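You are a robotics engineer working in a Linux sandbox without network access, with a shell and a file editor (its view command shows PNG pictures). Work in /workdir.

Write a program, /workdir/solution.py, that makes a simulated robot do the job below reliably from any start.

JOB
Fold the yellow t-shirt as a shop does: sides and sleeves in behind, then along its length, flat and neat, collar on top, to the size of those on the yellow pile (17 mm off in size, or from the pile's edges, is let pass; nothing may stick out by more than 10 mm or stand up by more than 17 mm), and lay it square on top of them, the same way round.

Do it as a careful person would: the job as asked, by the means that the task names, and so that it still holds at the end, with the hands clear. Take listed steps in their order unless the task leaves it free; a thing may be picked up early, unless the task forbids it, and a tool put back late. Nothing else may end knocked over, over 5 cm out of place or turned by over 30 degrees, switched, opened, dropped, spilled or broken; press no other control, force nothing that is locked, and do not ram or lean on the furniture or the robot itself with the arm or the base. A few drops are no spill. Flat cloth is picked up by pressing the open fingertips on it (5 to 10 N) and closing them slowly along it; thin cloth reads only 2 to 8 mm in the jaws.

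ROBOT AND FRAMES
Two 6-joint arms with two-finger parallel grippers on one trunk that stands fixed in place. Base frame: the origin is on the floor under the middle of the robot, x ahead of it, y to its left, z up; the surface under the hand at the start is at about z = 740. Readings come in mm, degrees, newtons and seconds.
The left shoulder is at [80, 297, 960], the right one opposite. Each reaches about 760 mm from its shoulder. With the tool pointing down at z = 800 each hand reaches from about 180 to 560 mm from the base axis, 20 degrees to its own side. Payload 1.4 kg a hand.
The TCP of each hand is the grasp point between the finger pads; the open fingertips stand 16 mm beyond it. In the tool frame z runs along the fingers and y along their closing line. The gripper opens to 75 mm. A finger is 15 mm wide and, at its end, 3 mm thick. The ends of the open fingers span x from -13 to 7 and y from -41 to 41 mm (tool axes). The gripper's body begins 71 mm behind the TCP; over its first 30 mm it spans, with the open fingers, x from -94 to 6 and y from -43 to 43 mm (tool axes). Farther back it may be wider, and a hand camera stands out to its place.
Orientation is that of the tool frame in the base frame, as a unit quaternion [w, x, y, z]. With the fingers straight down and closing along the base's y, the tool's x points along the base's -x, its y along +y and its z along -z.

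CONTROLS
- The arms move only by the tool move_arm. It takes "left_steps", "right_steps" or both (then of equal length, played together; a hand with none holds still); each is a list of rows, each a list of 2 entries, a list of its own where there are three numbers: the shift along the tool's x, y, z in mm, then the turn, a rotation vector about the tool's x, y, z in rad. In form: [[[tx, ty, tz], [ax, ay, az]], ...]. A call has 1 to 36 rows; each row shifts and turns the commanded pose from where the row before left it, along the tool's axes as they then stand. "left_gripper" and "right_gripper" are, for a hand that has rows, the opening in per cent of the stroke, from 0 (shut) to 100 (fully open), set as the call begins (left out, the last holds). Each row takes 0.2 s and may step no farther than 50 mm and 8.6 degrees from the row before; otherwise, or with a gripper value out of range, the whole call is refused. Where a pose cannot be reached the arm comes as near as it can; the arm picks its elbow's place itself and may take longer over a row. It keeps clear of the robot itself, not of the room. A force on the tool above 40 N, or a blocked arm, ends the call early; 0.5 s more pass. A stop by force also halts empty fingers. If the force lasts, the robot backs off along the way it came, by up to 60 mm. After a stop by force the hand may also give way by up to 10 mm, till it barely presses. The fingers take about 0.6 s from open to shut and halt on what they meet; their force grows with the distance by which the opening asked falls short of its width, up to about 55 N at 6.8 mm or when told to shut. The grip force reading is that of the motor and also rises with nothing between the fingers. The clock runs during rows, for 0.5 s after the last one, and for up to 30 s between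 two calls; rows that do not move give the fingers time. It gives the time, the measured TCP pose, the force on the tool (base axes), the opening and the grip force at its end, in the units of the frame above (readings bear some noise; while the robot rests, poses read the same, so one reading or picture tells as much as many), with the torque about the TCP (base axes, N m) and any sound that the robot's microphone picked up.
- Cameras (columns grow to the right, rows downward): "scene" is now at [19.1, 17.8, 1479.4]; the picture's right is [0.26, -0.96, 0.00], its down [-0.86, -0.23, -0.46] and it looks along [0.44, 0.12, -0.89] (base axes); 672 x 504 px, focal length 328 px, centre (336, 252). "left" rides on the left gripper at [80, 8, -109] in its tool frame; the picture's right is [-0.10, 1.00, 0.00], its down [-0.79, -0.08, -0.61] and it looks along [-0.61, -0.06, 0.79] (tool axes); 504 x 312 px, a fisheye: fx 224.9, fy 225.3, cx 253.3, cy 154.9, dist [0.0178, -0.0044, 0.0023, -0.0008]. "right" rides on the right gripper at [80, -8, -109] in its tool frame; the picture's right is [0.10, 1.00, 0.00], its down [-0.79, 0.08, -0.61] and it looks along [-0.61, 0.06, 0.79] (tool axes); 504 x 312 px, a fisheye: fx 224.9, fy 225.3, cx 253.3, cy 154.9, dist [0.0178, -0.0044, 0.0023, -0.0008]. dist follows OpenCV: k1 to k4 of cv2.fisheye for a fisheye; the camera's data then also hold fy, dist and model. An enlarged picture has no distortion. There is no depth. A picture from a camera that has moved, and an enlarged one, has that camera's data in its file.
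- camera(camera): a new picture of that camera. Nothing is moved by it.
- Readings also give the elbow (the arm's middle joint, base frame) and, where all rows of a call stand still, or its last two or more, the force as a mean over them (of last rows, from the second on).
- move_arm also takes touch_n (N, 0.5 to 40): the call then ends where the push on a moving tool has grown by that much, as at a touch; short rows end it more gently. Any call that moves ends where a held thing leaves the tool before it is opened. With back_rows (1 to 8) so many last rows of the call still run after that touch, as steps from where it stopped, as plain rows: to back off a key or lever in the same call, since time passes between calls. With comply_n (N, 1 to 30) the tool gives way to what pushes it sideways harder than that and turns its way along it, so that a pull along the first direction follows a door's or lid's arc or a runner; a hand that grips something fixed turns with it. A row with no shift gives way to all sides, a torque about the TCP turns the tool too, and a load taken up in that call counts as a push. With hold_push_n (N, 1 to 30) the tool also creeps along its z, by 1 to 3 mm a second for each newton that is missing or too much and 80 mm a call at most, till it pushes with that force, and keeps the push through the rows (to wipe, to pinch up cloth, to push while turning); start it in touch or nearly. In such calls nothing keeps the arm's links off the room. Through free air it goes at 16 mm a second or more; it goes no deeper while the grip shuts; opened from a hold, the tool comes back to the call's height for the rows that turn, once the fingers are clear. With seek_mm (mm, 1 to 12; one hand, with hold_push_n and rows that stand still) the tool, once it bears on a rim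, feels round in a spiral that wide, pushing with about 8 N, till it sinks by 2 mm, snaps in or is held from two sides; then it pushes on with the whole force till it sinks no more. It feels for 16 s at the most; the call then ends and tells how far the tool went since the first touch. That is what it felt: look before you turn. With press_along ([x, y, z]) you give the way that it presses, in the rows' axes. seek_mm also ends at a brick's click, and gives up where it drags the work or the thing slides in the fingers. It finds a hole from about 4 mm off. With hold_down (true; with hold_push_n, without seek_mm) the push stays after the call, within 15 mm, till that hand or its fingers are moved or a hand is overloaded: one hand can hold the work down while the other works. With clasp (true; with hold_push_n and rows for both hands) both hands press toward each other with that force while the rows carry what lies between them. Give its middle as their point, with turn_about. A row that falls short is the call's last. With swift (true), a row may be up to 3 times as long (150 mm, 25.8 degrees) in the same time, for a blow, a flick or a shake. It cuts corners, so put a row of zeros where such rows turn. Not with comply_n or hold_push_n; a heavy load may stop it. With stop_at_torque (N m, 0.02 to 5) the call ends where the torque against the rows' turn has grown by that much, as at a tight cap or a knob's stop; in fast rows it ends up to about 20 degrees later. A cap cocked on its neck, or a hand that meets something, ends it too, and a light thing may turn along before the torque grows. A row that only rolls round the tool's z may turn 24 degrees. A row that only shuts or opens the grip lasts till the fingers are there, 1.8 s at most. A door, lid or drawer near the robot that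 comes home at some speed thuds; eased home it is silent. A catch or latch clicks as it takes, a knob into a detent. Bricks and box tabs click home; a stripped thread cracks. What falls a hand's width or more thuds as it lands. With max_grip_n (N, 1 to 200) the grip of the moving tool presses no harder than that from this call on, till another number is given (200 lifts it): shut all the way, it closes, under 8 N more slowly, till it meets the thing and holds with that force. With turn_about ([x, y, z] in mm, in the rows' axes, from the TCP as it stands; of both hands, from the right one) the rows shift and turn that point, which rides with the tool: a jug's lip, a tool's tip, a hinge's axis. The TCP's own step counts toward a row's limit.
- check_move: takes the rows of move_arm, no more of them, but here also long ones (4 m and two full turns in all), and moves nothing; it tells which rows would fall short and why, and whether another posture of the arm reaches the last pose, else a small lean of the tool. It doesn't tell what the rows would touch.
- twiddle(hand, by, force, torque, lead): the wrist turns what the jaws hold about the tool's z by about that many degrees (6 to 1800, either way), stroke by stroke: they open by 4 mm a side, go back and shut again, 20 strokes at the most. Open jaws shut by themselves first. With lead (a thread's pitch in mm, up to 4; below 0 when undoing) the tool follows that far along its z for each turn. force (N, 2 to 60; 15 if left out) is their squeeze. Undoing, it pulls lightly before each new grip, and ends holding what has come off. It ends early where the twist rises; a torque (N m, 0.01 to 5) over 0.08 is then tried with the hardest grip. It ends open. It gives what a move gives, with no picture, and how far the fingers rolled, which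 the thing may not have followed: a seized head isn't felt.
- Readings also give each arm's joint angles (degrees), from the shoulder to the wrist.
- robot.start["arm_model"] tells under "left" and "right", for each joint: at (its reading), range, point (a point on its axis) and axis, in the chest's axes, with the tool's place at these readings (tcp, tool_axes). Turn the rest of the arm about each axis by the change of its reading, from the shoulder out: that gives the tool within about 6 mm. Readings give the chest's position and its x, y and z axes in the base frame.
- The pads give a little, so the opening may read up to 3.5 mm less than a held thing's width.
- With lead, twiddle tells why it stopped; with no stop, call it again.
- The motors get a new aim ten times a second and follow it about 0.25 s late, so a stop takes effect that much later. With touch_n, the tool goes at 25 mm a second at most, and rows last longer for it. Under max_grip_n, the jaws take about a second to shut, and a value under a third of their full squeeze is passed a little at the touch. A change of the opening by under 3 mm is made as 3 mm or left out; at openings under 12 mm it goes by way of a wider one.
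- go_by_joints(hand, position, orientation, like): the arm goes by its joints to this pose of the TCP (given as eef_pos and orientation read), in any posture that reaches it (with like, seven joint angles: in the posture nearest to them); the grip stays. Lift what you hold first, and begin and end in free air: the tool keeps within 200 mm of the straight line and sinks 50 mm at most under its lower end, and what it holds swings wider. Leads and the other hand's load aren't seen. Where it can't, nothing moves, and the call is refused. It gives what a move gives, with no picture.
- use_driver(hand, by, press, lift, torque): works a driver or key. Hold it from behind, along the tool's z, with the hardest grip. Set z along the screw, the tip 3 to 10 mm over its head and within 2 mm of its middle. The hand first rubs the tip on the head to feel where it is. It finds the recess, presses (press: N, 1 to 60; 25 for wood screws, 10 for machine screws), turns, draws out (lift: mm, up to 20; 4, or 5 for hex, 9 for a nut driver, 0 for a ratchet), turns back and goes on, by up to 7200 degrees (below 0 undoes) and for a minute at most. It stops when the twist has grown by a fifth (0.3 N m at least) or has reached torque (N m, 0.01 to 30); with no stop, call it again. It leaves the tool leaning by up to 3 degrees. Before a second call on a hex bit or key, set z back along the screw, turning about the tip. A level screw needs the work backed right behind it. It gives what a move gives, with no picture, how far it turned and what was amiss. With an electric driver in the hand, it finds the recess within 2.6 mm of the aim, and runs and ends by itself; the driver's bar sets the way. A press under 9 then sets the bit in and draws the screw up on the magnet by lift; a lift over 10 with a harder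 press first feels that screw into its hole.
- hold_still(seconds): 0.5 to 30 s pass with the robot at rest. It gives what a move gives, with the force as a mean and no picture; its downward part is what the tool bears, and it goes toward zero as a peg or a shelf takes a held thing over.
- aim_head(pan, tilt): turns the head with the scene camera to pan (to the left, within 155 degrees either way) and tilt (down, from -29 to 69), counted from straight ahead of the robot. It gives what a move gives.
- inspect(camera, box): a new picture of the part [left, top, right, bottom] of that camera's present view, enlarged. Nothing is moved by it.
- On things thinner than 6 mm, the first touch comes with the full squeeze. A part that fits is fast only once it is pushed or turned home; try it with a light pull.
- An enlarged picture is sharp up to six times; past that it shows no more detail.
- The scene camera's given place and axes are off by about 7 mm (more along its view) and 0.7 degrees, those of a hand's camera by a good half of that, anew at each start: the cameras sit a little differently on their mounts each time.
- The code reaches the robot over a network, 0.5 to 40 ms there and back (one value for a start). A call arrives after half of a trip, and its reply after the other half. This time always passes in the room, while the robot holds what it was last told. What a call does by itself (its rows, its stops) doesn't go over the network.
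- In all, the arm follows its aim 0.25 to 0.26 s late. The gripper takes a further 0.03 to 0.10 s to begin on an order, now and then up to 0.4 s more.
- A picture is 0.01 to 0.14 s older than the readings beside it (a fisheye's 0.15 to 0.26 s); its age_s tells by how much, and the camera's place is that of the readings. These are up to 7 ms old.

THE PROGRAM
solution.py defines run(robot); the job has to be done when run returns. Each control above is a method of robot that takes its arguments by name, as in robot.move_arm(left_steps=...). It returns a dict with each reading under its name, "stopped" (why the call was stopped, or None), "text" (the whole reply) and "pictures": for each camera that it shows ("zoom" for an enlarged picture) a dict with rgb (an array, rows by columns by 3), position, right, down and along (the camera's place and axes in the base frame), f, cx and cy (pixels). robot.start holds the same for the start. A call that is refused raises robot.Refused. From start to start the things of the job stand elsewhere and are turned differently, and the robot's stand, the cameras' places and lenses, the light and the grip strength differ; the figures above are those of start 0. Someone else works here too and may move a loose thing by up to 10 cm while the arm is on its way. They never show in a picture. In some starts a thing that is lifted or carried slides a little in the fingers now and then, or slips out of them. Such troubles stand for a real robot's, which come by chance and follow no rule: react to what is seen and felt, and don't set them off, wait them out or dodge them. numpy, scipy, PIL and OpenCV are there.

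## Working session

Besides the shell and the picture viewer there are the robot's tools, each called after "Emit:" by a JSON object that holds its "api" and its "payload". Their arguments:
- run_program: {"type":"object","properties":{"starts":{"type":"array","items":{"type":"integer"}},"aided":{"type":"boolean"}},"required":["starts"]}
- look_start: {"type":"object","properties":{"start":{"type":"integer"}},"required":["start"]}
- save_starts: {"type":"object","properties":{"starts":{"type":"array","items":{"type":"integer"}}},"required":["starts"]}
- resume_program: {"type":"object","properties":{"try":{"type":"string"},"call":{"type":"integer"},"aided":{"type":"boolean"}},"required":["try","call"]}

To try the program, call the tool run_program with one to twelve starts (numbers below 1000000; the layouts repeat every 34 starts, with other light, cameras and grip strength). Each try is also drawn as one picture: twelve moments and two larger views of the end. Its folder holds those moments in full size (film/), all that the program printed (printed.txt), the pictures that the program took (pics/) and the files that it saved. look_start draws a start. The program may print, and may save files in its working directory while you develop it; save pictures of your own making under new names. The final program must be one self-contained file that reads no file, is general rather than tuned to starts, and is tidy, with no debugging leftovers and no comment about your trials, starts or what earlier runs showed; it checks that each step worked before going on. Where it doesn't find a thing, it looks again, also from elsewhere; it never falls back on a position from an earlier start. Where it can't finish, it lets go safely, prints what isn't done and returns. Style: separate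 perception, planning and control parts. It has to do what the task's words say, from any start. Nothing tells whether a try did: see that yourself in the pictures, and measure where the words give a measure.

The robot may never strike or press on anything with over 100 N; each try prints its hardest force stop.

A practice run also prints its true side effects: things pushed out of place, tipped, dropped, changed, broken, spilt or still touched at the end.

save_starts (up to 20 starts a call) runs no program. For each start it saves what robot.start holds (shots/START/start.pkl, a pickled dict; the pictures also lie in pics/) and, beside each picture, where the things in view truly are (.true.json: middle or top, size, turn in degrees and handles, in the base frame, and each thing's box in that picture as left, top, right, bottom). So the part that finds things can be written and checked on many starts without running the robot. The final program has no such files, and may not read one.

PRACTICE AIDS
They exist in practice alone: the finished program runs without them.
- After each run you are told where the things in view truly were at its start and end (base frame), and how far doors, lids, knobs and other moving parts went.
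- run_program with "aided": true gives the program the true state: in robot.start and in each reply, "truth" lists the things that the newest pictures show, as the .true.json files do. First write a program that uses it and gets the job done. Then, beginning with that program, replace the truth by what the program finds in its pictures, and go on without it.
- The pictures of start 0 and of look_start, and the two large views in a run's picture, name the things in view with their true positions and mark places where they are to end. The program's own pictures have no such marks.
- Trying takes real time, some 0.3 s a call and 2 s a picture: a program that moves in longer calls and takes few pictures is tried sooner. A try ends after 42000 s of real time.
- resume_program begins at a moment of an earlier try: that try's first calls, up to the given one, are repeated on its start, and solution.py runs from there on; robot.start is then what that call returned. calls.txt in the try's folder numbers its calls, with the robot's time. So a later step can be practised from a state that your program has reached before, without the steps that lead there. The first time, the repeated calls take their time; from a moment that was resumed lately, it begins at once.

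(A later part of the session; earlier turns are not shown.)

```bash
cd /workdir/dev; cat f1.py | sed -n 1,360p
```

```text
"""Folds the yellow t-shirt as a shop does and lays it square on the pile.

The shirt is turned, laid on its face with one side folded in, folded on the other side and along its length, and then
drawn onto the pile and squared up. Lengths are in mm and angles in degrees; joint angles and rotation vectors are in
radians. The parts of this file: geometry, perception, planning (arms, cloth), control, and the job itself.
"""
import contextlib
import copy
from dataclasses import astuple, dataclass, replace

import cv2
import numpy as np
from scipy import ndimage
from scipy.optimize import least_squares
from scipy.spatial import cKDTree
from scipy.spatial.transform import Rotation as Rot


class Setback(Exception):
    """A step has gone wrong; another look and another try may mend it."""


# ---------------------------------------------------------------- geometry

def wrap(degrees):
    return (degrees + 180) % 360 - 180


def direction(degrees):
    return np.array([np.cos(np.radians(degrees)), np.sin(np.radians(degrees))])


def bearing(way):
    return np.degrees(np.arctan2(way[..., 1], way[..., 0]))


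def rotated(point, degrees):
    return point[0] * direction(degrees) + point[1] * direction(degrees + 90)


def rectangle(u0, u1, half_width):
    return np.array([(u0, half_width), (u0, -half_width), (u1, -half_width), (u1, half_width)], float)


def mirrored(half):
    """The whole outline from its left half, which ends on the middle line."""
    return np.vstack([half, np.array(half[-2::-1]) * (1, -1)])


def along_outline(outline, spacing):
    return np.vstack([np.linspace(a, b, max(1, int(np.linalg.norm(b - a) / spacing)), endpoint=False)
                      for a, b in zip(outline, np.roll(outline, -1, 0))])


def signed_area(ring):
    return (ring[:, 0] * np.roll(ring[:, 1], -1) - ring[:, 1] * np.roll(ring[:, 0], -1)).sum() / 2


def outward_normals(ring, reach):
    tangent = np.roll(ring, -reach, 0) - np.roll(ring, reach, 0)
    tangent /= np.linalg.norm(tangent, axis=1, keepdims=True) + 1e-9
    return np.sign(signed_area(ring)) * tangent[:, ::-1] * (1, -1)


def line_fit(x, y):
    """Slope and offset of a line through the points, little swayed by bumps."""
    fit = np.polyfit(x, y, 1)
    for _ in range(5):
        fit = np.polyfit(x, y, 1, w=1 / np.hypot(1, (y - np.polyval(fit, x)) / 3))
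    return fit


class Frame:
    """A shirt's place on the table: u runs toward the collar from the middle of the other end, v to the left."""

    def __init__(self, origin, angle):
        self.origin, self.angle = np.array(origin, float), float(angle)
        self.u, self.v = direction(angle), direction(angle + 90)

    @classmethod
    def through(cls, point, xy, angle):
        """The frame at this angle whose point (u, v) lies at xy."""
        return cls(xy - rotated(point, angle), angle)

    def at(self, u, v):
        return self.origin + np.multiply.outer(u, self.u) + np.multiply.outer(v, self.v)

    def put(self, points):
        return self.at(*np.moveaxis(np.asarray(points, float), -1, 0))

    def local(self, xy):
        return (np.asarray(xy) - self.origin) @ np.array([self.u, self.v]).T

    def moved(self, shift, turn=0.0, about=(0, 0)):
        """The frame with its point `about` shifted along u and v, and turned about that point."""
        return Frame.through(about, self.put(np.add(about, shift)), self.angle + turn)


TABLE_Z = 740.0
PLATE = np.array([[-120.0, -415.0, 820.0], [163.0, 415.0, 882.0]])      # the box that carries the arms

OPEN_MIDDLE = (216.0, 0.0)
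OPEN_OUTLINE = mirrored([(0, 164.5), (259, 165), (261, 169), (251, 195), (252, 204), (330, 256), (339, 255), (363, 216),
                         (388, 170), (406, 127), (430, 65), (442, 53), (433, 42), (428, 22), (427, 0)])
FIRST_FOLD = np.array([(0.0, 96.0), (418.0, 99.0)])        # its line, on the shirt lying face down
FLAPPED_OUTLINE = np.vstack([FIRST_FOLD, OPEN_OUTLINE[OPEN_OUTLINE[:, 1] < 80]])

FOLDED_LENGTH, FOLDED_WIDTH = 229.0, 189.0
FOLDED_MIDDLE = (112.0, 0.0)
PILE_OUTLINE = mirrored([(1, 50), (9, 85), (25, 91), (200, 91), (204, 88), (213, 62), (221, 50), (214, 38), (210, 0)])
PILE_MIDDLE = (113.0, 2.0)
PILE_TOP_Z, PILE_RIM_Z = 782.0, 768.0       # where cloth comes to lie on the pile, and where its outline is widest
PRINT_HEIGHT = 22.0                         # of the folded shirt's print over what the shirt lies on


# ---------------------------------------------------------------- perception

class Camera:
    """A picture with its lens and its pose in the base frame."""

    def __init__(self, picture):
        self.rgb = picture["rgb"]
        self.position = np.array(picture["position"], float)
        axes = np.array([picture["right"], picture["down"], picture["along"]], float).T
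        self.axes = Rot.from_matrix(axes).as_matrix()
        self.focal = np.array([picture["f"], picture.get("fy", picture["f"])], float)
        self.centre = np.array([picture["cx"], picture["cy"]], float) - 0.5
        self.dist = np.array(picture["dist"]) if picture.get("model") == "fisheye" else None

    def moved(self, change, pivot):
        """The camera shifted by change[:3] and turned by the rotation vector change[3:] about the pivot."""
        other, turn = copy.copy(self), Rot.from_rotvec(change[3:]).as_matrix()
        other.position = pivot + turn @ (self.position - pivot) + change[:3]
        other.axes = turn @ self.axes
        return other

    def _bend(self, angle):
        return 1 + sum(k * angle ** (2 * i + 2) for i, k in enumerate(self.dist))

    def project(self, points):
        local = (np.asarray(points, float) - self.position) @ self.axes
        if self.dist is None:
            return self.centre + self.focal * local[..., :2] / local[..., 2:]
        radius = np.linalg.norm(local[..., :2], axis=-1, keepdims=True) + 1e-9
        angle = np.arctan2(radius, local[..., 2:])
        return self.centre + self.focal * local[..., :2] / radius * angle * self._bend(angle)

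    def pixels(self, xy, z):
        return self.project(np.concatenate([xy, np.full_like(xy[..., :1], z)], -1)).astype(np.float32)

    def local_rays(self, pixels):
        flat = (np.asarray(pixels, float) - self.centre) / self.focal
        if self.dist is None:
            rays = np.concatenate([flat, np.ones_like(flat[..., :1])], -1)
            return rays / np.linalg.norm(rays, axis=-1, keepdims=True)
        angle = radius = np.linalg.norm(flat, axis=-1, keepdims=True) + 1e-9
        for _ in range(5):
            angle = radius / self._bend(angle)
        return np.concatenate([flat / radius * np.sin(angle), np.cos(angle)], -1)

    def hit(self, local_rays, z):
        """Where rays meet the level plane at height z."""
        rays = local_rays @ self.axes.T
        return self.position[:2] + rays[:, :2] * ((z - self.position[2]) / np.minimum(rays[:, 2], -0.02))[:, None]

    def seen_at(self, xy, z, plane):
        """Where points at height z appear in a view from above that is drawn for the height of the plane."""
        foot, height = self.position[:2], self.position[2]
        return foot + (xy - foot) * (height - plane) / (height - z)


class Grid:
    """The cells of a view from above: rows run against x, columns against y."""

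    X, Y, CELL = (960, 60), (700, -760), 1.5

    def __init__(self):
        x, y = np.arange(*self.X, -self.CELL), np.arange(*self.Y, -self.CELL)
        self.xy = np.stack(np.meshgrid(x, y, indexing="ij"), -1)

    def index(self, xy):
        """(column, row) of base-frame points."""
        return (self.xy[0, 0] - xy)[..., ::-1] / self.CELL

    def point(self, index):
        return self.xy[0, 0] - self.CELL * np.asarray(index, float)[..., ::-1]

    def fill(self, polygon):
        mask = np.zeros(self.xy.shape[:2], np.uint8)
        cv2.fillPoly(mask, [np.round(self.index(polygon) * 16).astype(np.int32)], 1, shift=4)
        return mask > 0

    def sample(self, image, xy):
        at = self.index(xy)
        return ndimage.map_coordinates(image, [at[..., 1], at[..., 0]], order=1, mode="nearest")

    def area(self, mask):
        return mask.sum() * self.CELL ** 2

    def contour(self, mask):
        contours, _ = cv2.findContours(mask.astype(np.uint8), cv2.RETR_EXTERNAL, cv2.CHAIN_APPROX_NONE)
        return self.point(max(contours, key=len)[:, 0])

    def distance(self, mask):
        """The signed distance to the edge of the mask, below zero inside."""
        mask = mask.astype(np.uint8)
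        outside = cv2.distanceTransform(1 - mask, cv2.DIST_L2, cv2.DIST_MASK_PRECISE)
        inside = cv2.distanceTransform(mask, cv2.DIST_L2, cv2.DIST_MASK_PRECISE)
        return cv2.GaussianBlur((outside - inside + mask - 0.5) * self.CELL, (0, 0), 1.0)


GRID = Grid()


def linear_light(rgb, blur):
    """The logarithm of each colour's light with the tone curve undone, so that sun and shade differ by a constant."""
    level = cv2.GaussianBlur(rgb.astype(np.float32), (0, 0), blur)
    return np.log((level + 6) / (268 - level))


def yellowness(rgb):
    light = linear_light(rgb, 0.8)
    return light[..., 1] - light[..., 2]


def brightness(rgb, blur=0.8):
    return cv2.GaussianBlur(rgb.max(2).astype(np.float32), (0, 0), blur)


def cloth_level(values):
    """The yellowness half way between the table's and the cloth's."""
    level = 0.8
    for _ in range(3):
        if min((values > level).sum(), (values < level).sum()) < 50:
            break
        level = (np.median(values[values > level]) + np.median(values[values < level])) / 2
    return float(np.clip(level, 0.55, 1.15))


def ink(rgb):
    """1 on the shirt's print, which is darker and less red than the cloth round it; 0 on cloth, table and robot."""
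    light = linear_light(rgb, 1.0)
    red, yellow = light[..., 0] - light[..., 1], light[..., 1] - light[..., 2]
    cloth = (yellow > 0.8) & (light[..., 0] > -1.15)
    if not cloth.any():
        return np.zeros_like(red)
    pale = np.clip((np.median(red[cloth]) - red - 0.15) / 0.3, 0, 1)
    coloured = np.clip((yellow - 0.2 * np.median(yellow[cloth])) / 0.1, 0, 1)
    return pale * coloured * (light[..., 1] < np.percentile(light[..., 1][cloth], 80))


def edge_rays(camera):
    """Rays (camera axes) down to the places where cloth meets table, leaving out the dark robot."""
    yellow, bright = yellowness(camera.rgb), brightness(camera.rgb)
    level = cloth_level(yellow[bright > 70])
    cloth = yellow > level
    if not (cloth & (bright > 70)).any():
        return np.zeros((0, 3))
    usable = ~ndimage.binary_dilation(bright < 0.5 * np.percentile(bright[cloth & (bright > 70)], 25), iterations=4)
    pixels = []
    for axis, (a, b) in enumerate(((np.s_[:, :-1], np.s_[:, 1:]), (np.s_[:-1], np.s_[1:]))):
        rows, columns = np.nonzero((cloth[a] != cloth[b]) & usable[a])
        found = np.c_[columns, rows].astype(float)
        first, second = yellow[a][rows, columns], yellow[b][rows, columns]
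        found[:, axis] += (level - first) / (second - first)
        pixels.append(found)
    rays = camera.local_rays(np.vstack(pixels))
    return rays[rays @ camera.axes[2] < -0.15]


def register(camera, field, z, prior, pivot):
    """Move the camera till the cloth edges that it sees lie on those of the distance field.

    Gives the move, its covariance, and which edge points then agree.
    """
    rays = edge_rays(camera)
    rays = rays[np.abs(GRID.sample(field, camera.hit(rays, z))) < 80]
    rays = rays[::max(1, len(rays) // 500)]
    change, belief = np.zeros(6), np.linalg.inv(prior)
    if len(rays) < 30:
        return change, prior, np.zeros(1, bool)

    def gaps(move):
        return GRID.sample(field, camera.moved(move, pivot).hit(rays, z))

    for width in (40, 30, 20, 14, 10, 7, 5, 4, 3, 2.5, 2, 2, 2):
        gap = gaps(change)
        slope = np.array([(gaps(change + step) - gap) / step.sum() for step in np.diag([0.3] * 3 + [0.001] * 3)]).T
        noise = np.maximum(np.linalg.norm(slope[:, 3:], axis=1) / camera.focal[0], 1.0)
        weight = 1 / (1 + (gap / noise / width) ** 2) ** 2 / (2 * noise * width) ** 2
        normal = slope.T @ (weight[:, None] * slope) + belief
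        change = change - np.linalg.solve(normal, slope.T @ (weight * gap) + belief @ change)
    return change, np.linalg.inv(normal), np.abs(gap) < 2.5 * noise


def steadied(camera, earlier, pile):
    """A hand's camera, moved till the table round the pile lies as in an earlier picture from about the same place."""
    pixels = np.stack(np.meshgrid(np.arange(12, 492, 3), np.arange(12, 300, 3)), -1).reshape(-1, 2)
    rays = earlier.local_rays(pixels)
    rim = earlier.pixels(along_outline(pile.put(rectangle(-70, 300, 165)), 20), PILE_TOP_Z)
    off_pile = np.array([cv2.pointPolygonTest(rim, (float(x), float(y)), False) < 0 for x, y in pixels])
    off_fingers = (np.abs(pixels[:, 0] - 260) > 170) | (pixels[:, 1] < 105)
    usable = off_pile & off_fingers & (rays[:, 2] > np.cos(np.radians(58))) & (rays @ earlier.axes[2] < -0.3)
    if usable.sum() < 300:
        return camera
    columns, rows = pixels[usable].T
    points = np.c_[earlier.hit(rays[usable], TABLE_Z), np.full(usable.sum(), TABLE_Z)]
    move, freedom = np.zeros(6), np.r_[6, 6, 6, [0.04] * 3]
    for blur in 10, 4, 1.5:
        then, now = (brightness(rgb, blur) - brightness(rgb, 3 * blur) for rgb in (earlier.rgb, camera.rgb))
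        wanted = then[rows, columns]

        def gaps(x):
            at = camera.moved(x * freedom, camera.position).project(points)
            seen = ndimage.map_coordinates(now, at.T[::-1], order=1, mode="nearest")
            return np.r_[3 * (seen - wanted) / (wanted.std() + 1e-3), x]

        move = least_squares(gaps, move, loss="soft_l1", max_nfev=20).x
    note(f"  steadied {(move * freedom)[:3]} {np.degrees((move * freedom)[3:])} n {usable.sum()}")
    return camera.moved(move * freedom, camera.position) if np.abs(move).max() < 5 else camera


def fingertip_pixel(camera, expected):
    """The point of the dark finger near the expected pixel, or None where it doesn't stand out."""
    left, top = np.round(expected).astype(int) - 24
    window = brightness(camera.rgb, 0.7)[top:top + 60, left:left + 49]
    finger, ground = np.percentile(window[-15:], 10), np.percentile(window[:8], 10)
    labels, _ = ndimage.label(window < (finger + ground) / 2)
    if ground < 1.7 * finger + 10 or not labels[-1].any():
        return None
    rows, columns = np.nonzero(labels == np.bincount(labels[-1])[1:].argmax() + 1)
    point = rows <= rows.min() + 2
    if rows.min() < 3 or point.sum() > 24:
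        return None
    return np.array([columns[point].mean() + left, rows.min() + top])


class View:
    """A picture (of the polygon) redrawn from above, as if all that it shows lay at height z."""

    def __init__(self, camera, z, polygon=None):
        self.camera, self.z, self.polygon, self.pixels = camera, z, polygon, camera.pixels(GRID.xy, z)
        self.seen = self.render(np.ones(camera.rgb.shape[:2], np.float32)) > 0.999
        yellow = self.render(yellowness(camera.rgb))
        colour = cv2.GaussianBlur(self.render(camera.rgb.astype(np.float32)), (0, 0), 2)
        lit = colour.max(2) > 45
        cloth = (yellow > cloth_level(yellow[lit])) & lit & (colour[..., 1] > 0.56 * colour[..., 0])
        self.cloth = ndimage.binary_fill_holes(ndimage.binary_opening(cloth, iterations=2))

    def render(self, image):
        return cv2.remap(image, self.pixels, None, cv2.INTER_LINEAR)

    def patch(self, polygon, where=True):
        """The patch of cloth that covers most of the polygon; empty if there is none."""
        labels, _ = ndimage.label(self.cloth & where)
        counts = np.bincount(labels[GRID.fill(polygon)], minlength=2)[1:]
        return (labels == counts.argmax() + 1) & (counts.max() > 500)

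    def shows_all_of(self, mask):
        return self.seen[ndimage.binary_dilation(mask, iterations=3)].all()
```

```bash
cd /workdir/dev; cat f1.py | sed -n 360,700p
```

```text
        return self.seen[ndimage.binary_dilation(mask, iterations=3)].all()


def match_outline(evidence, outline, angles):
    """The frame in which the outline holds most of the evidence and has least of it around."""
    step, size, middle = 4, 60, (outline[:, 0].max() / 2, 0)
    coarse = cv2.resize(evidence.astype(np.float32), None, fx=1 / step, fy=1 / step, interpolation=cv2.INTER_AREA)
    coarse = cv2.copyMakeBorder(coarse, size, size, size, size, cv2.BORDER_CONSTANT, value=-0.5)
    matches = []
    for angle in angles:
        shape = Frame((0, 0), angle).put(outline - middle)
        body = np.zeros((2 * size + 1, 2 * size + 1), np.uint8)
        cv2.fillPoly(body, [np.round(size - shape[:, ::-1] / (GRID.CELL * step)).astype(np.int32)], 1)
        rim = cv2.dilate(body, np.ones((7, 7), np.uint8)) - body
        _, score, _, place = cv2.minMaxLoc(cv2.matchTemplate(coarse, body - rim.astype(np.float32), cv2.TM_CCORR))
        matches.append((score, angle, place))
    _, angle, place = max(matches)
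    return Frame.through(middle, GRID.point((np.array(place) + 0.5) * step), angle)


def find_pile(view, shirt):
    """The frame of the pile's top shirt, or None. What lies in the polygon `shirt` is left out."""
    camera = view.camera
    plate = rectangle(*PLATE[:, 0], PLATE[1, 1])
    unknown = ndimage.binary_dilation(GRID.fill(camera.seen_at(shirt, TABLE_Z, view.z)), iterations=5)
    unknown |= GRID.fill(camera.seen_at(plate, PLATE[1, 2], view.z))
    rough = match_outline(np.where(unknown, -0.1, view.cloth - 0.5), PILE_OUTLINE, range(-90, 90, 4))
    field, points = GRID.distance(view.cloth & ~unknown), along_outline(PILE_OUTLINE, 4)
    rim = rough.put(points)
    facing = ((camera.position[:2] - rim) * outward_normals(rim, 3)).sum(1) > 0
    clear = GRID.sample(GRID.distance(unknown), rim) > 20
    if clear.mean() < 0.4:
        return None

    def gaps(x):
        """Sides that face the camera stand out from the table at their foot, and less exactly."""
        edge = Frame(x[:2], x[2]).put(points)
        edge[facing] = camera.seen_at(edge[facing], TABLE_Z + 4, view.z)
        return (GRID.sample(field, edge) * np.where(facing, 0.3, 1.0))[clear]

    x = np.r_[rough.origin, rough.angle]
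    for width in (12, 3):
        x = least_squares(gaps, x, loss="cauchy", f_scale=width, x_scale=[1, 1, 0.4]).x
    return Frame(x[:2], x[2]) if (np.abs(gaps(x)) < 6).mean() > 0.75 else None


class Shirt:
    """The shirt as it was seen at one stage of the folding."""

    def __init__(self, stage, view, mask):
        self.stage, self.view, self.mask, self.field = stage, view, mask, GRID.distance(mask)

    def _cells(self, frame, u, v):
        return GRID.sample(self.mask.astype(np.float32), frame.at(*np.meshgrid(u, v, indexing="ij"))) > 0.5

    def side_edge(self, frame, side, u_range):
        """u and v along the cloth's left (side 1) or right (side -1) edge."""
        u, v = np.arange(*u_range, dtype=float), np.arange(-300.0, 300.0)
        cells = self._cells(frame, u, v)
        return u[cells.any(1)], side * np.where(cells[cells.any(1)], side * v, -np.inf).max(1)

    def end_edge(self, frame, end, v_range):
        """v and u along the cloth's collar end (end 1) or other end (end -1)."""
        u, v = np.arange(-60.0, 520.0), np.arange(*v_range, dtype=float)
        cells = self._cells(frame, u, v).T
        return v[cells.any(1)], end * np.where(cells[cells.any(1)], end * u, -np.inf).max(1)


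class SpreadShirt(Shirt):
    """A shirt lying wide. Its outline is bent smoothly onto the cloth's edge, to tell where each point has got to."""

    KNOTS = np.array([(u, v) for u in (0, 110, 220, 330, 440) for v in (-260, -130, 0, 130, 260)], float)
    FREEDOM = np.r_[40, 25, 25, [9] * len(KNOTS)]

    def __init__(self, stage, view, mask, guess):
        super().__init__(stage, view, mask)
        self.guess, self.weights = guess, np.zeros((len(self.FREEDOM), 2))
        points, edge = along_outline(stage.outline, 5), guess.local(GRID.contour(mask))
        edge, edge_normals, basis = edge[::3], outward_normals(edge, 4)[::3], self._basis(points)
        for width in (30, 30, 20, 20, 14, 10, 10, 7, 7, 5, 5, 4, 4):
            bent = points + basis @ self.weights
            normals = outward_normals(bent, 1)
            ours, theirs = np.c_[bent, width * normals], np.c_[edge, width * edge_normals]
            i = np.r_[np.arange(len(bent)), cKDTree(ours).query(theirs)[1]]
            j = np.r_[cKDTree(theirs).query(ours)[1], np.arange(len(edge))]
            gaps = np.linalg.norm(edge[j] - bent[i], axis=1)
            trust = 1 / (1 + (gaps / width) ** 2) / width
            ways = np.vstack([normals[i], 0.15 * normals[i, ::-1] * (1, -1)]) * np.tile(trust, 2)[:, None]
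            rows = (np.tile(basis[i], (2, 1))[:, :, None] * ways[:, None]).reshape(len(ways), -1)
            wanted = (np.tile(edge[j] - points[i], (2, 1)) * ways).sum(1)
            self.weights = np.linalg.solve(rows.T @ rows + 4 * np.eye(rows.shape[1]), rows.T @ wanted).reshape(-1, 2)
        self.fits = (gaps < 8).mean() > 0.72 and np.abs(self.weights[1:]).max() < 3.5
        hem, collar = self.at((0, 0)), self.at((430, 0))
        self.frame = Frame(hem, guess.angle + wrap(bearing(collar - hem) - guess.angle))
        note(f"{stage.name}: shift {guess.local(hem)} {self.frame.angle - guess.angle:.1f} share {(gaps < 8).mean():.2f} strain {np.abs(self.weights[1:]).max():.1f} at {self.frame.put(OPEN_MIDDLE)} {self.frame.angle:.1f}")
        keep(stage.name, view, self.frame, [self.at(along_outline(stage.outline, 10))])

    def _basis(self, points):
        bumps = np.exp(-((points[..., None, :] - self.KNOTS) ** 2).sum(-1) / (2 * 110 ** 2))
        return np.concatenate([np.ones_like(points[..., :1]), (points - (220, 0)) / 200, bumps], -1) * self.FREEDOM

    def at(self, points):
        points = np.asarray(points, float)
        return self.guess.put(points + self._basis(points) @ self.weights)


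class FoldedShirt(Shirt):
    """A shirt with both sides folded in: its frame runs along them."""

    def __init__(self, stage, view, mask, guess):
        super().__init__(stage, view, mask)
        length = stage.outline[:, 0].max()
        frame = Frame.through((length / 2, 0), GRID.xy[mask].mean(0), guess.angle)
        for _ in range(3):
            slope, offset = np.mean([line_fit(*self.side_edge(frame, side, (20, length - 45))) for side in (1, -1)], 0)
            frame = frame.moved((0, offset), np.degrees(np.arctan(slope)))
            frame = frame.moved((np.median(self.end_edge(frame, -1, (-70, 70))[1]), 0))
        self.frame = Frame(frame.origin, wrap(frame.angle))
        self.sides = {side: self.side_edge(frame, side, (10, length - 35)) for side in (1, -1)}
        self.collar_end = self.end_edge(frame, 1, (-85, 85))
        self.length = np.percentile(self.collar_end[1], 95)
        self.width = np.median(self.sides[1][1]) - np.median(self.sides[-1][1])
        self.fits = abs(self.length - length) < 50 and abs(self.width - FOLDED_WIDTH) < 40
        ring = frame.local(GRID.contour(mask))
        self.rim = np.c_[ring, outward_normals(ring, 5)][::2]
        note(f"{stage.name}: at {frame.origin} {frame.angle:.1f} shift {guess.local(frame.origin)} {frame.angle - guess.angle:.1f} left {self.sides[1][1][::int(length / 10)]} right {self.sides[-1][1][::int(length / 10)]} end {self.length:.0f} width {self.width:.0f} {self.collar_end[1][::17]}")
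        keep(stage.name, view, frame, [frame.put(stage.outline)], z=view.z, u=(-40, length + 30), v=(-150, 150))

    def side_at(self, side, u):
        return float(np.interp(u, *self.sides[side]))


class Packet(FoldedShirt):
    """The fully folded shirt. Where its edges don't stand out, it is followed by its print."""

    PRINT_U, PRINT_V = (6, 170), (-57, 58)

    def __init__(self, stage, view, mask, guess):
        super().__init__(stage, view, mask, guess)
        # A thick thing seen at a slant looks larger than it is; two heights together leave its true outline.
        self.field = GRID.distance(mask & View(view.camera, view.z - 4).cloth & View(view.camera, view.z + 4).cloth)
        self.template = self._print(view.camera, ink(view.camera.rgb), self.frame, TABLE_Z + PRINT_HEIGHT, 0)

    def _print(self, camera, image, frame, z, margin):
        u, v = (np.arange(a - margin, b + margin, GRID.CELL) for a, b in (self.PRINT_U, self.PRINT_V))
        pixels = camera.pixels(frame.at(*np.meshgrid(u, v, indexing="ij")), z)
        return cv2.GaussianBlur(cv2.remap(image, pixels, None, cv2.INTER_LINEAR), (0, 0), 1.2)

    def find_print(self, camera, guess, reach=45, turn=24):
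        """The shirt's frame on the pile as its print tells it, or None."""
        image, found = ink(camera.rgb), []
        for angle in np.arange(-turn, turn + 1, 1.5):
            frame = guess.moved((0, 0), angle, FOLDED_MIDDLE)
            seen = self._print(camera, image, frame, PILE_TOP_Z + PRINT_HEIGHT, reach)
            scores = np.nan_to_num(cv2.matchTemplate(seen, self.template, cv2.TM_CCOEFF_NORMED))
            _, score, _, place = cv2.minMaxLoc(scores)
            found.append((score, frame.angle, *frame.put(np.array(place[::-1]) * GRID.CELL - reach + FOLDED_MIDDLE)))
        found = np.array(found)
        _, angle, *middle = np.average(found, 0, np.exp((found[:, 0] - found[:, 0].max()) / 0.015))
        note(f"  print {guess.local(middle) - FOLDED_MIDDLE} {angle - guess.angle:.1f} score {found[:, 0].max():.2f}")
        return Frame.through(FOLDED_MIDDLE, middle, angle) if found[:, 0].max() > 0.45 else None

    def find_on_pile(self, camera, bare, guess):
        """The shirt's frame on the pile, seen from above, or None. `bare` is the distance field of the pile alone.

        The print gives a first idea. Unless the shirt hangs far over, the outlines of shirt and pile together then
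        have to make the one that is seen.
        """
        printed = self.find_print(camera, guess)
        if printed is None or GRID.sample(bare, printed.put(PACKET.outline)).max() > 60:
            return printed
        rays = edge_rays(camera)
        heights = np.interp(printed.local(camera.hit(rays, PILE_TOP_Z + 12))[:, 0], (150, 215), (PRINT_HEIGHT - 2, 7))
        edge = printed.local(camera.hit(rays, PILE_TOP_Z + heights)) - FOLDED_MIDDLE
        to_pile = GRID.sample(bare, camera.hit(rays, PILE_RIM_Z))
        near = np.nonzero((np.minimum(to_pile, GRID.sample(self.field, self.frame.put(edge + FOLDED_MIDDLE))) < 25)
                          & (to_pile > -8))[0]
        if len(near) < 100:
            return printed
        edge, to_pile = edge[near[::len(near) // 100]], to_pile[near[::len(near) // 100]]
        steps = np.arange(-20, 21, 2.0)
        moves = np.stack(np.meshgrid(steps, steps, steps[::2] / 2), -1).reshape(-1, 3)
        (u, v), (cos, sin) = np.moveaxis(edge - moves[:, None, :2], -1, 0), direction(moves[:, 2:])
        points = np.stack([u * cos + v * sin, v * cos - u * sin], -1)
        gaps = np.minimum(GRID.sample(self.field, self.frame.put(points + FOLDED_MIDDLE)), to_pile)
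        costs = 12 * np.log1p((gaps / 4) ** 2).mean(1) + ((moves / (7, 7, 4)) ** 2).sum(1) / 2
        move = np.average(moves, 0, np.exp(costs.min() - costs))
        note(f"  union {move} cost {costs.min():.1f} overhang {np.percentile(to_pile, [50, 90, 98])}")
        return printed.moved(move[:2], move[2], FOLDED_MIDDLE)


@dataclass(eq=False)
class Stage:
    """A stage of the folding: the shirt's outline, the height at which it shows, and how it is measured."""
    name: str
    outline: np.ndarray
    z: float
    kind: type


OPEN = Stage("open", OPEN_OUTLINE, TABLE_Z + 2, SpreadShirt)
FLAPPED = Stage("folded on one side", FLAPPED_OUTLINE, TABLE_Z + 2, SpreadShirt)
STRIP = Stage("folded on both sides", rectangle(0, 430, FOLDED_WIDTH / 2), TABLE_Z + 6, FoldedShirt)
PACKET = Stage("folded", rectangle(0, 225, FOLDED_WIDTH / 2), TABLE_Z + 14, Packet)


def follow_edges(view, mask, rim, guess, reach, turn):
    """The frame in which the rim (u, v, outward normal) lies on the cloth's edge, or None. The robot may hide some."""
    bright = view.render(brightness(view.camera.rgb, 1.0))
    dark = ndimage.binary_dilation(bright < 0.5 * np.percentile(bright[mask], 25), iterations=3) & ~mask
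    field, dark, points, normals = GRID.distance(mask), dark.astype(np.float32), rim[:, :2], rim[:, 2:]

    def place(x):
        return guess.moved(x[:2], x[2], points.mean(0))

    def gaps(x):
        hidden = GRID.sample(dark, place(x).put(points + 5 * normals)) > 0.5
        return np.where(hidden, 4.0, GRID.sample(field, place(x).put(points)))

    def fit(x, width):
        return least_squares(gaps, x, loss="cauchy", f_scale=width, x_scale=[1, 1, 0.6], max_nfev=15)

    shifts = (-0.6 * reach, 0, 0.6 * reach)
    starts = sorted(((du, dv, angle) for du in shifts for dv in shifts for angle in (-turn / 2, turn / 2)),
                    key=lambda x: np.minimum(np.abs(gaps(x)), 25).sum())
    x = fit(min((fit(x, 6) for x in starts[:3]), key=lambda result: result.cost).x, 2.5).x
    note(f"  edges {x} share {(np.abs(gaps(x)) < 3.5).mean():.2f}")
    sound = (np.abs(gaps(x)) < 3.5).mean() > 0.35 and np.hypot(*x[:2]) < 1.6 * reach and abs(x[2]) < 2 * turn
    return place(x) if sound else None


class Eyes:
    """Finds the shirt and the pile with the scene camera."""

    AIMS = ((-10, 60), (-24, 64), (4, 56), (-10, 60))      # of the head: pan and tilt

    def __init__(self, robot):
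        self.robot, self.scene, self.pile, self.pile_view = robot, None, None, None
        self.alarmed = False

    def close_up(self, polygon, z):
        """An enlarged picture of the polygon."""
        pixels, size = self.scene.pixels(polygon, z), np.array(self.scene.rgb.shape[1::-1])
        half = min((np.ptp(pixels, axis=0) / size).max(), 1) * size / 2
        middle = np.clip((pixels.max(0) + pixels.min(0)) / 2, half, size - half)
        box = [int(x) for x in np.r_[middle - half, middle + half]]
        return Camera(self.robot.inspect(camera="scene", box=box)["pictures"]["zoom"])

    def _view(self, polygon, z):
        return View(self.close_up(polygon, z), z, polygon)

    def _off_pile(self):
        return True if self.pile is None else ~GRID.fill(self.pile.put(rectangle(-14, 234, 106)))

    def glimpse(self, stage, guess):
        """The patch of cloth that lies where the shirt is guessed to be."""
        around = rectangle(-60, stage.outline[:, 0].max() + 60, 300 if stage.kind is SpreadShirt else 200)
        view = self._view(guess.put(around), stage.z)
        return Shirt(stage, view, view.patch(guess.put(stage.outline), self._off_pile()))

    def _measure(self, stage, guess):
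        """The shirt near the guess, if it lies there as it should at this stage; else None."""
        seen = self.glimpse(stage, guess)
        fullness = GRID.area(seen.mask) / abs(signed_area(stage.outline))
        note(f"  area {fullness:.2f} whole {seen.view.shows_all_of(seen.mask)}")
        if not (0.72 < fullness < 1.25 and seen.view.shows_all_of(seen.mask)):
            return None
        shirt = stage.kind(stage, seen.view, seen.mask, guess)
        return shirt if shirt.fits else None

    def search(self, stages):
        """Look all over the table for the pile, and for the shirt at one of the (stage, angles)."""
        for pan, tilt in self.AIMS:
            self.robot.aim_head(pan=pan, tilt=tilt)
            self.scene = Camera(self.robot.camera(camera="scene")["pictures"]["scene"])
            for stage, angles in stages:
                rough = match_outline((View(self.scene, stage.z).cloth & self._off_pile()) - 0.5, stage.outline, angles)
                pile = find_pile(View(self.scene, PILE_RIM_Z), rough.put(stage.outline))
                note(f"SEARCH {stage.name} aim {pan} rough {rough.origin} {rough.angle:.0f} pile {pile and (pile.put(PILE_MIDDLE), round(pile.angle, 1))}")
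                self.pile = pile or self.pile
                shirt = self.pile and self._measure(stage, rough)
                if shirt:
                    return shirt
        raise Setback("the shirt can't be found lying flat" if self.pile else "the pile can't be found")

    def find(self, places):
        """The shirt at one of the (stage, frame), or wherever else it has got to."""
        for stage, frame in places:
            shirt = self._measure(stage, frame)
            if shirt:
                return shirt
        return self.search([(stage, frame.angle + np.arange(-40, 41, 4)) for stage, frame in places])

    def measure_pile(self, packet):
        """Look closely at the pile. Gives False if it isn't where it was, after searching for it."""
        self.pile_view = self._view(self.pile.put(rectangle(-120, 350, 220)), PILE_RIM_Z)
        pile = find_pile(self.pile_view, packet.frame.put(rectangle(0, packet.length, packet.width / 2 + 5)))
        note(f"PILE {pile and (pile.put((108, 0)), round(pile.angle, 1))}")
        if pile is None:
            self.search([(PACKET, [packet.frame.angle])])
        self.pile = pile or self.pile
        return pile is not None

    def check_unmoved(self, view):
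        """Make sure that no cloth has come to lie where the view showed none. Twice in a row, it is only the light."""
        bare = view.seen & GRID.fill(view.polygon) & (GRID.distance(view.cloth) > 8)
        new = ndimage.binary_opening(self._view(view.polygon, view.z).cloth & bare, iterations=2)
        note(f"  new cloth {GRID.area(new):.0f}")
        self.alarmed = GRID.area(new) > 1500 and not self.alarmed
        if self.alarmed:
            raise Setback("something on the table has been moved")

    def follow(self, shirt, part, guess, reach, turn):
        """The frame of a folded shirt that is being pulled, from a part of its rim that is on the table; or None."""
        rim = shirt.rim[part(*shirt.rim[:, :2].T)]
        view = self._view(guess.put(rim[:, :2].mean(0) + rectangle(-160, 160, 160)), shirt.stage.z)
        mask = view.patch(guess.put(rim[:, :2].mean(0) + rectangle(-50, 50, 50)))
        found = follow_edges(view, mask, rim, guess, reach, turn) if mask.any() else None
        keep("follow", view, guess, [(found or guess).put(rim[i:i + 1, :2]) for i in range(0, len(rim), 2)], z=view.z, u=(-90, 330), v=(-190, 190))
        return found
```

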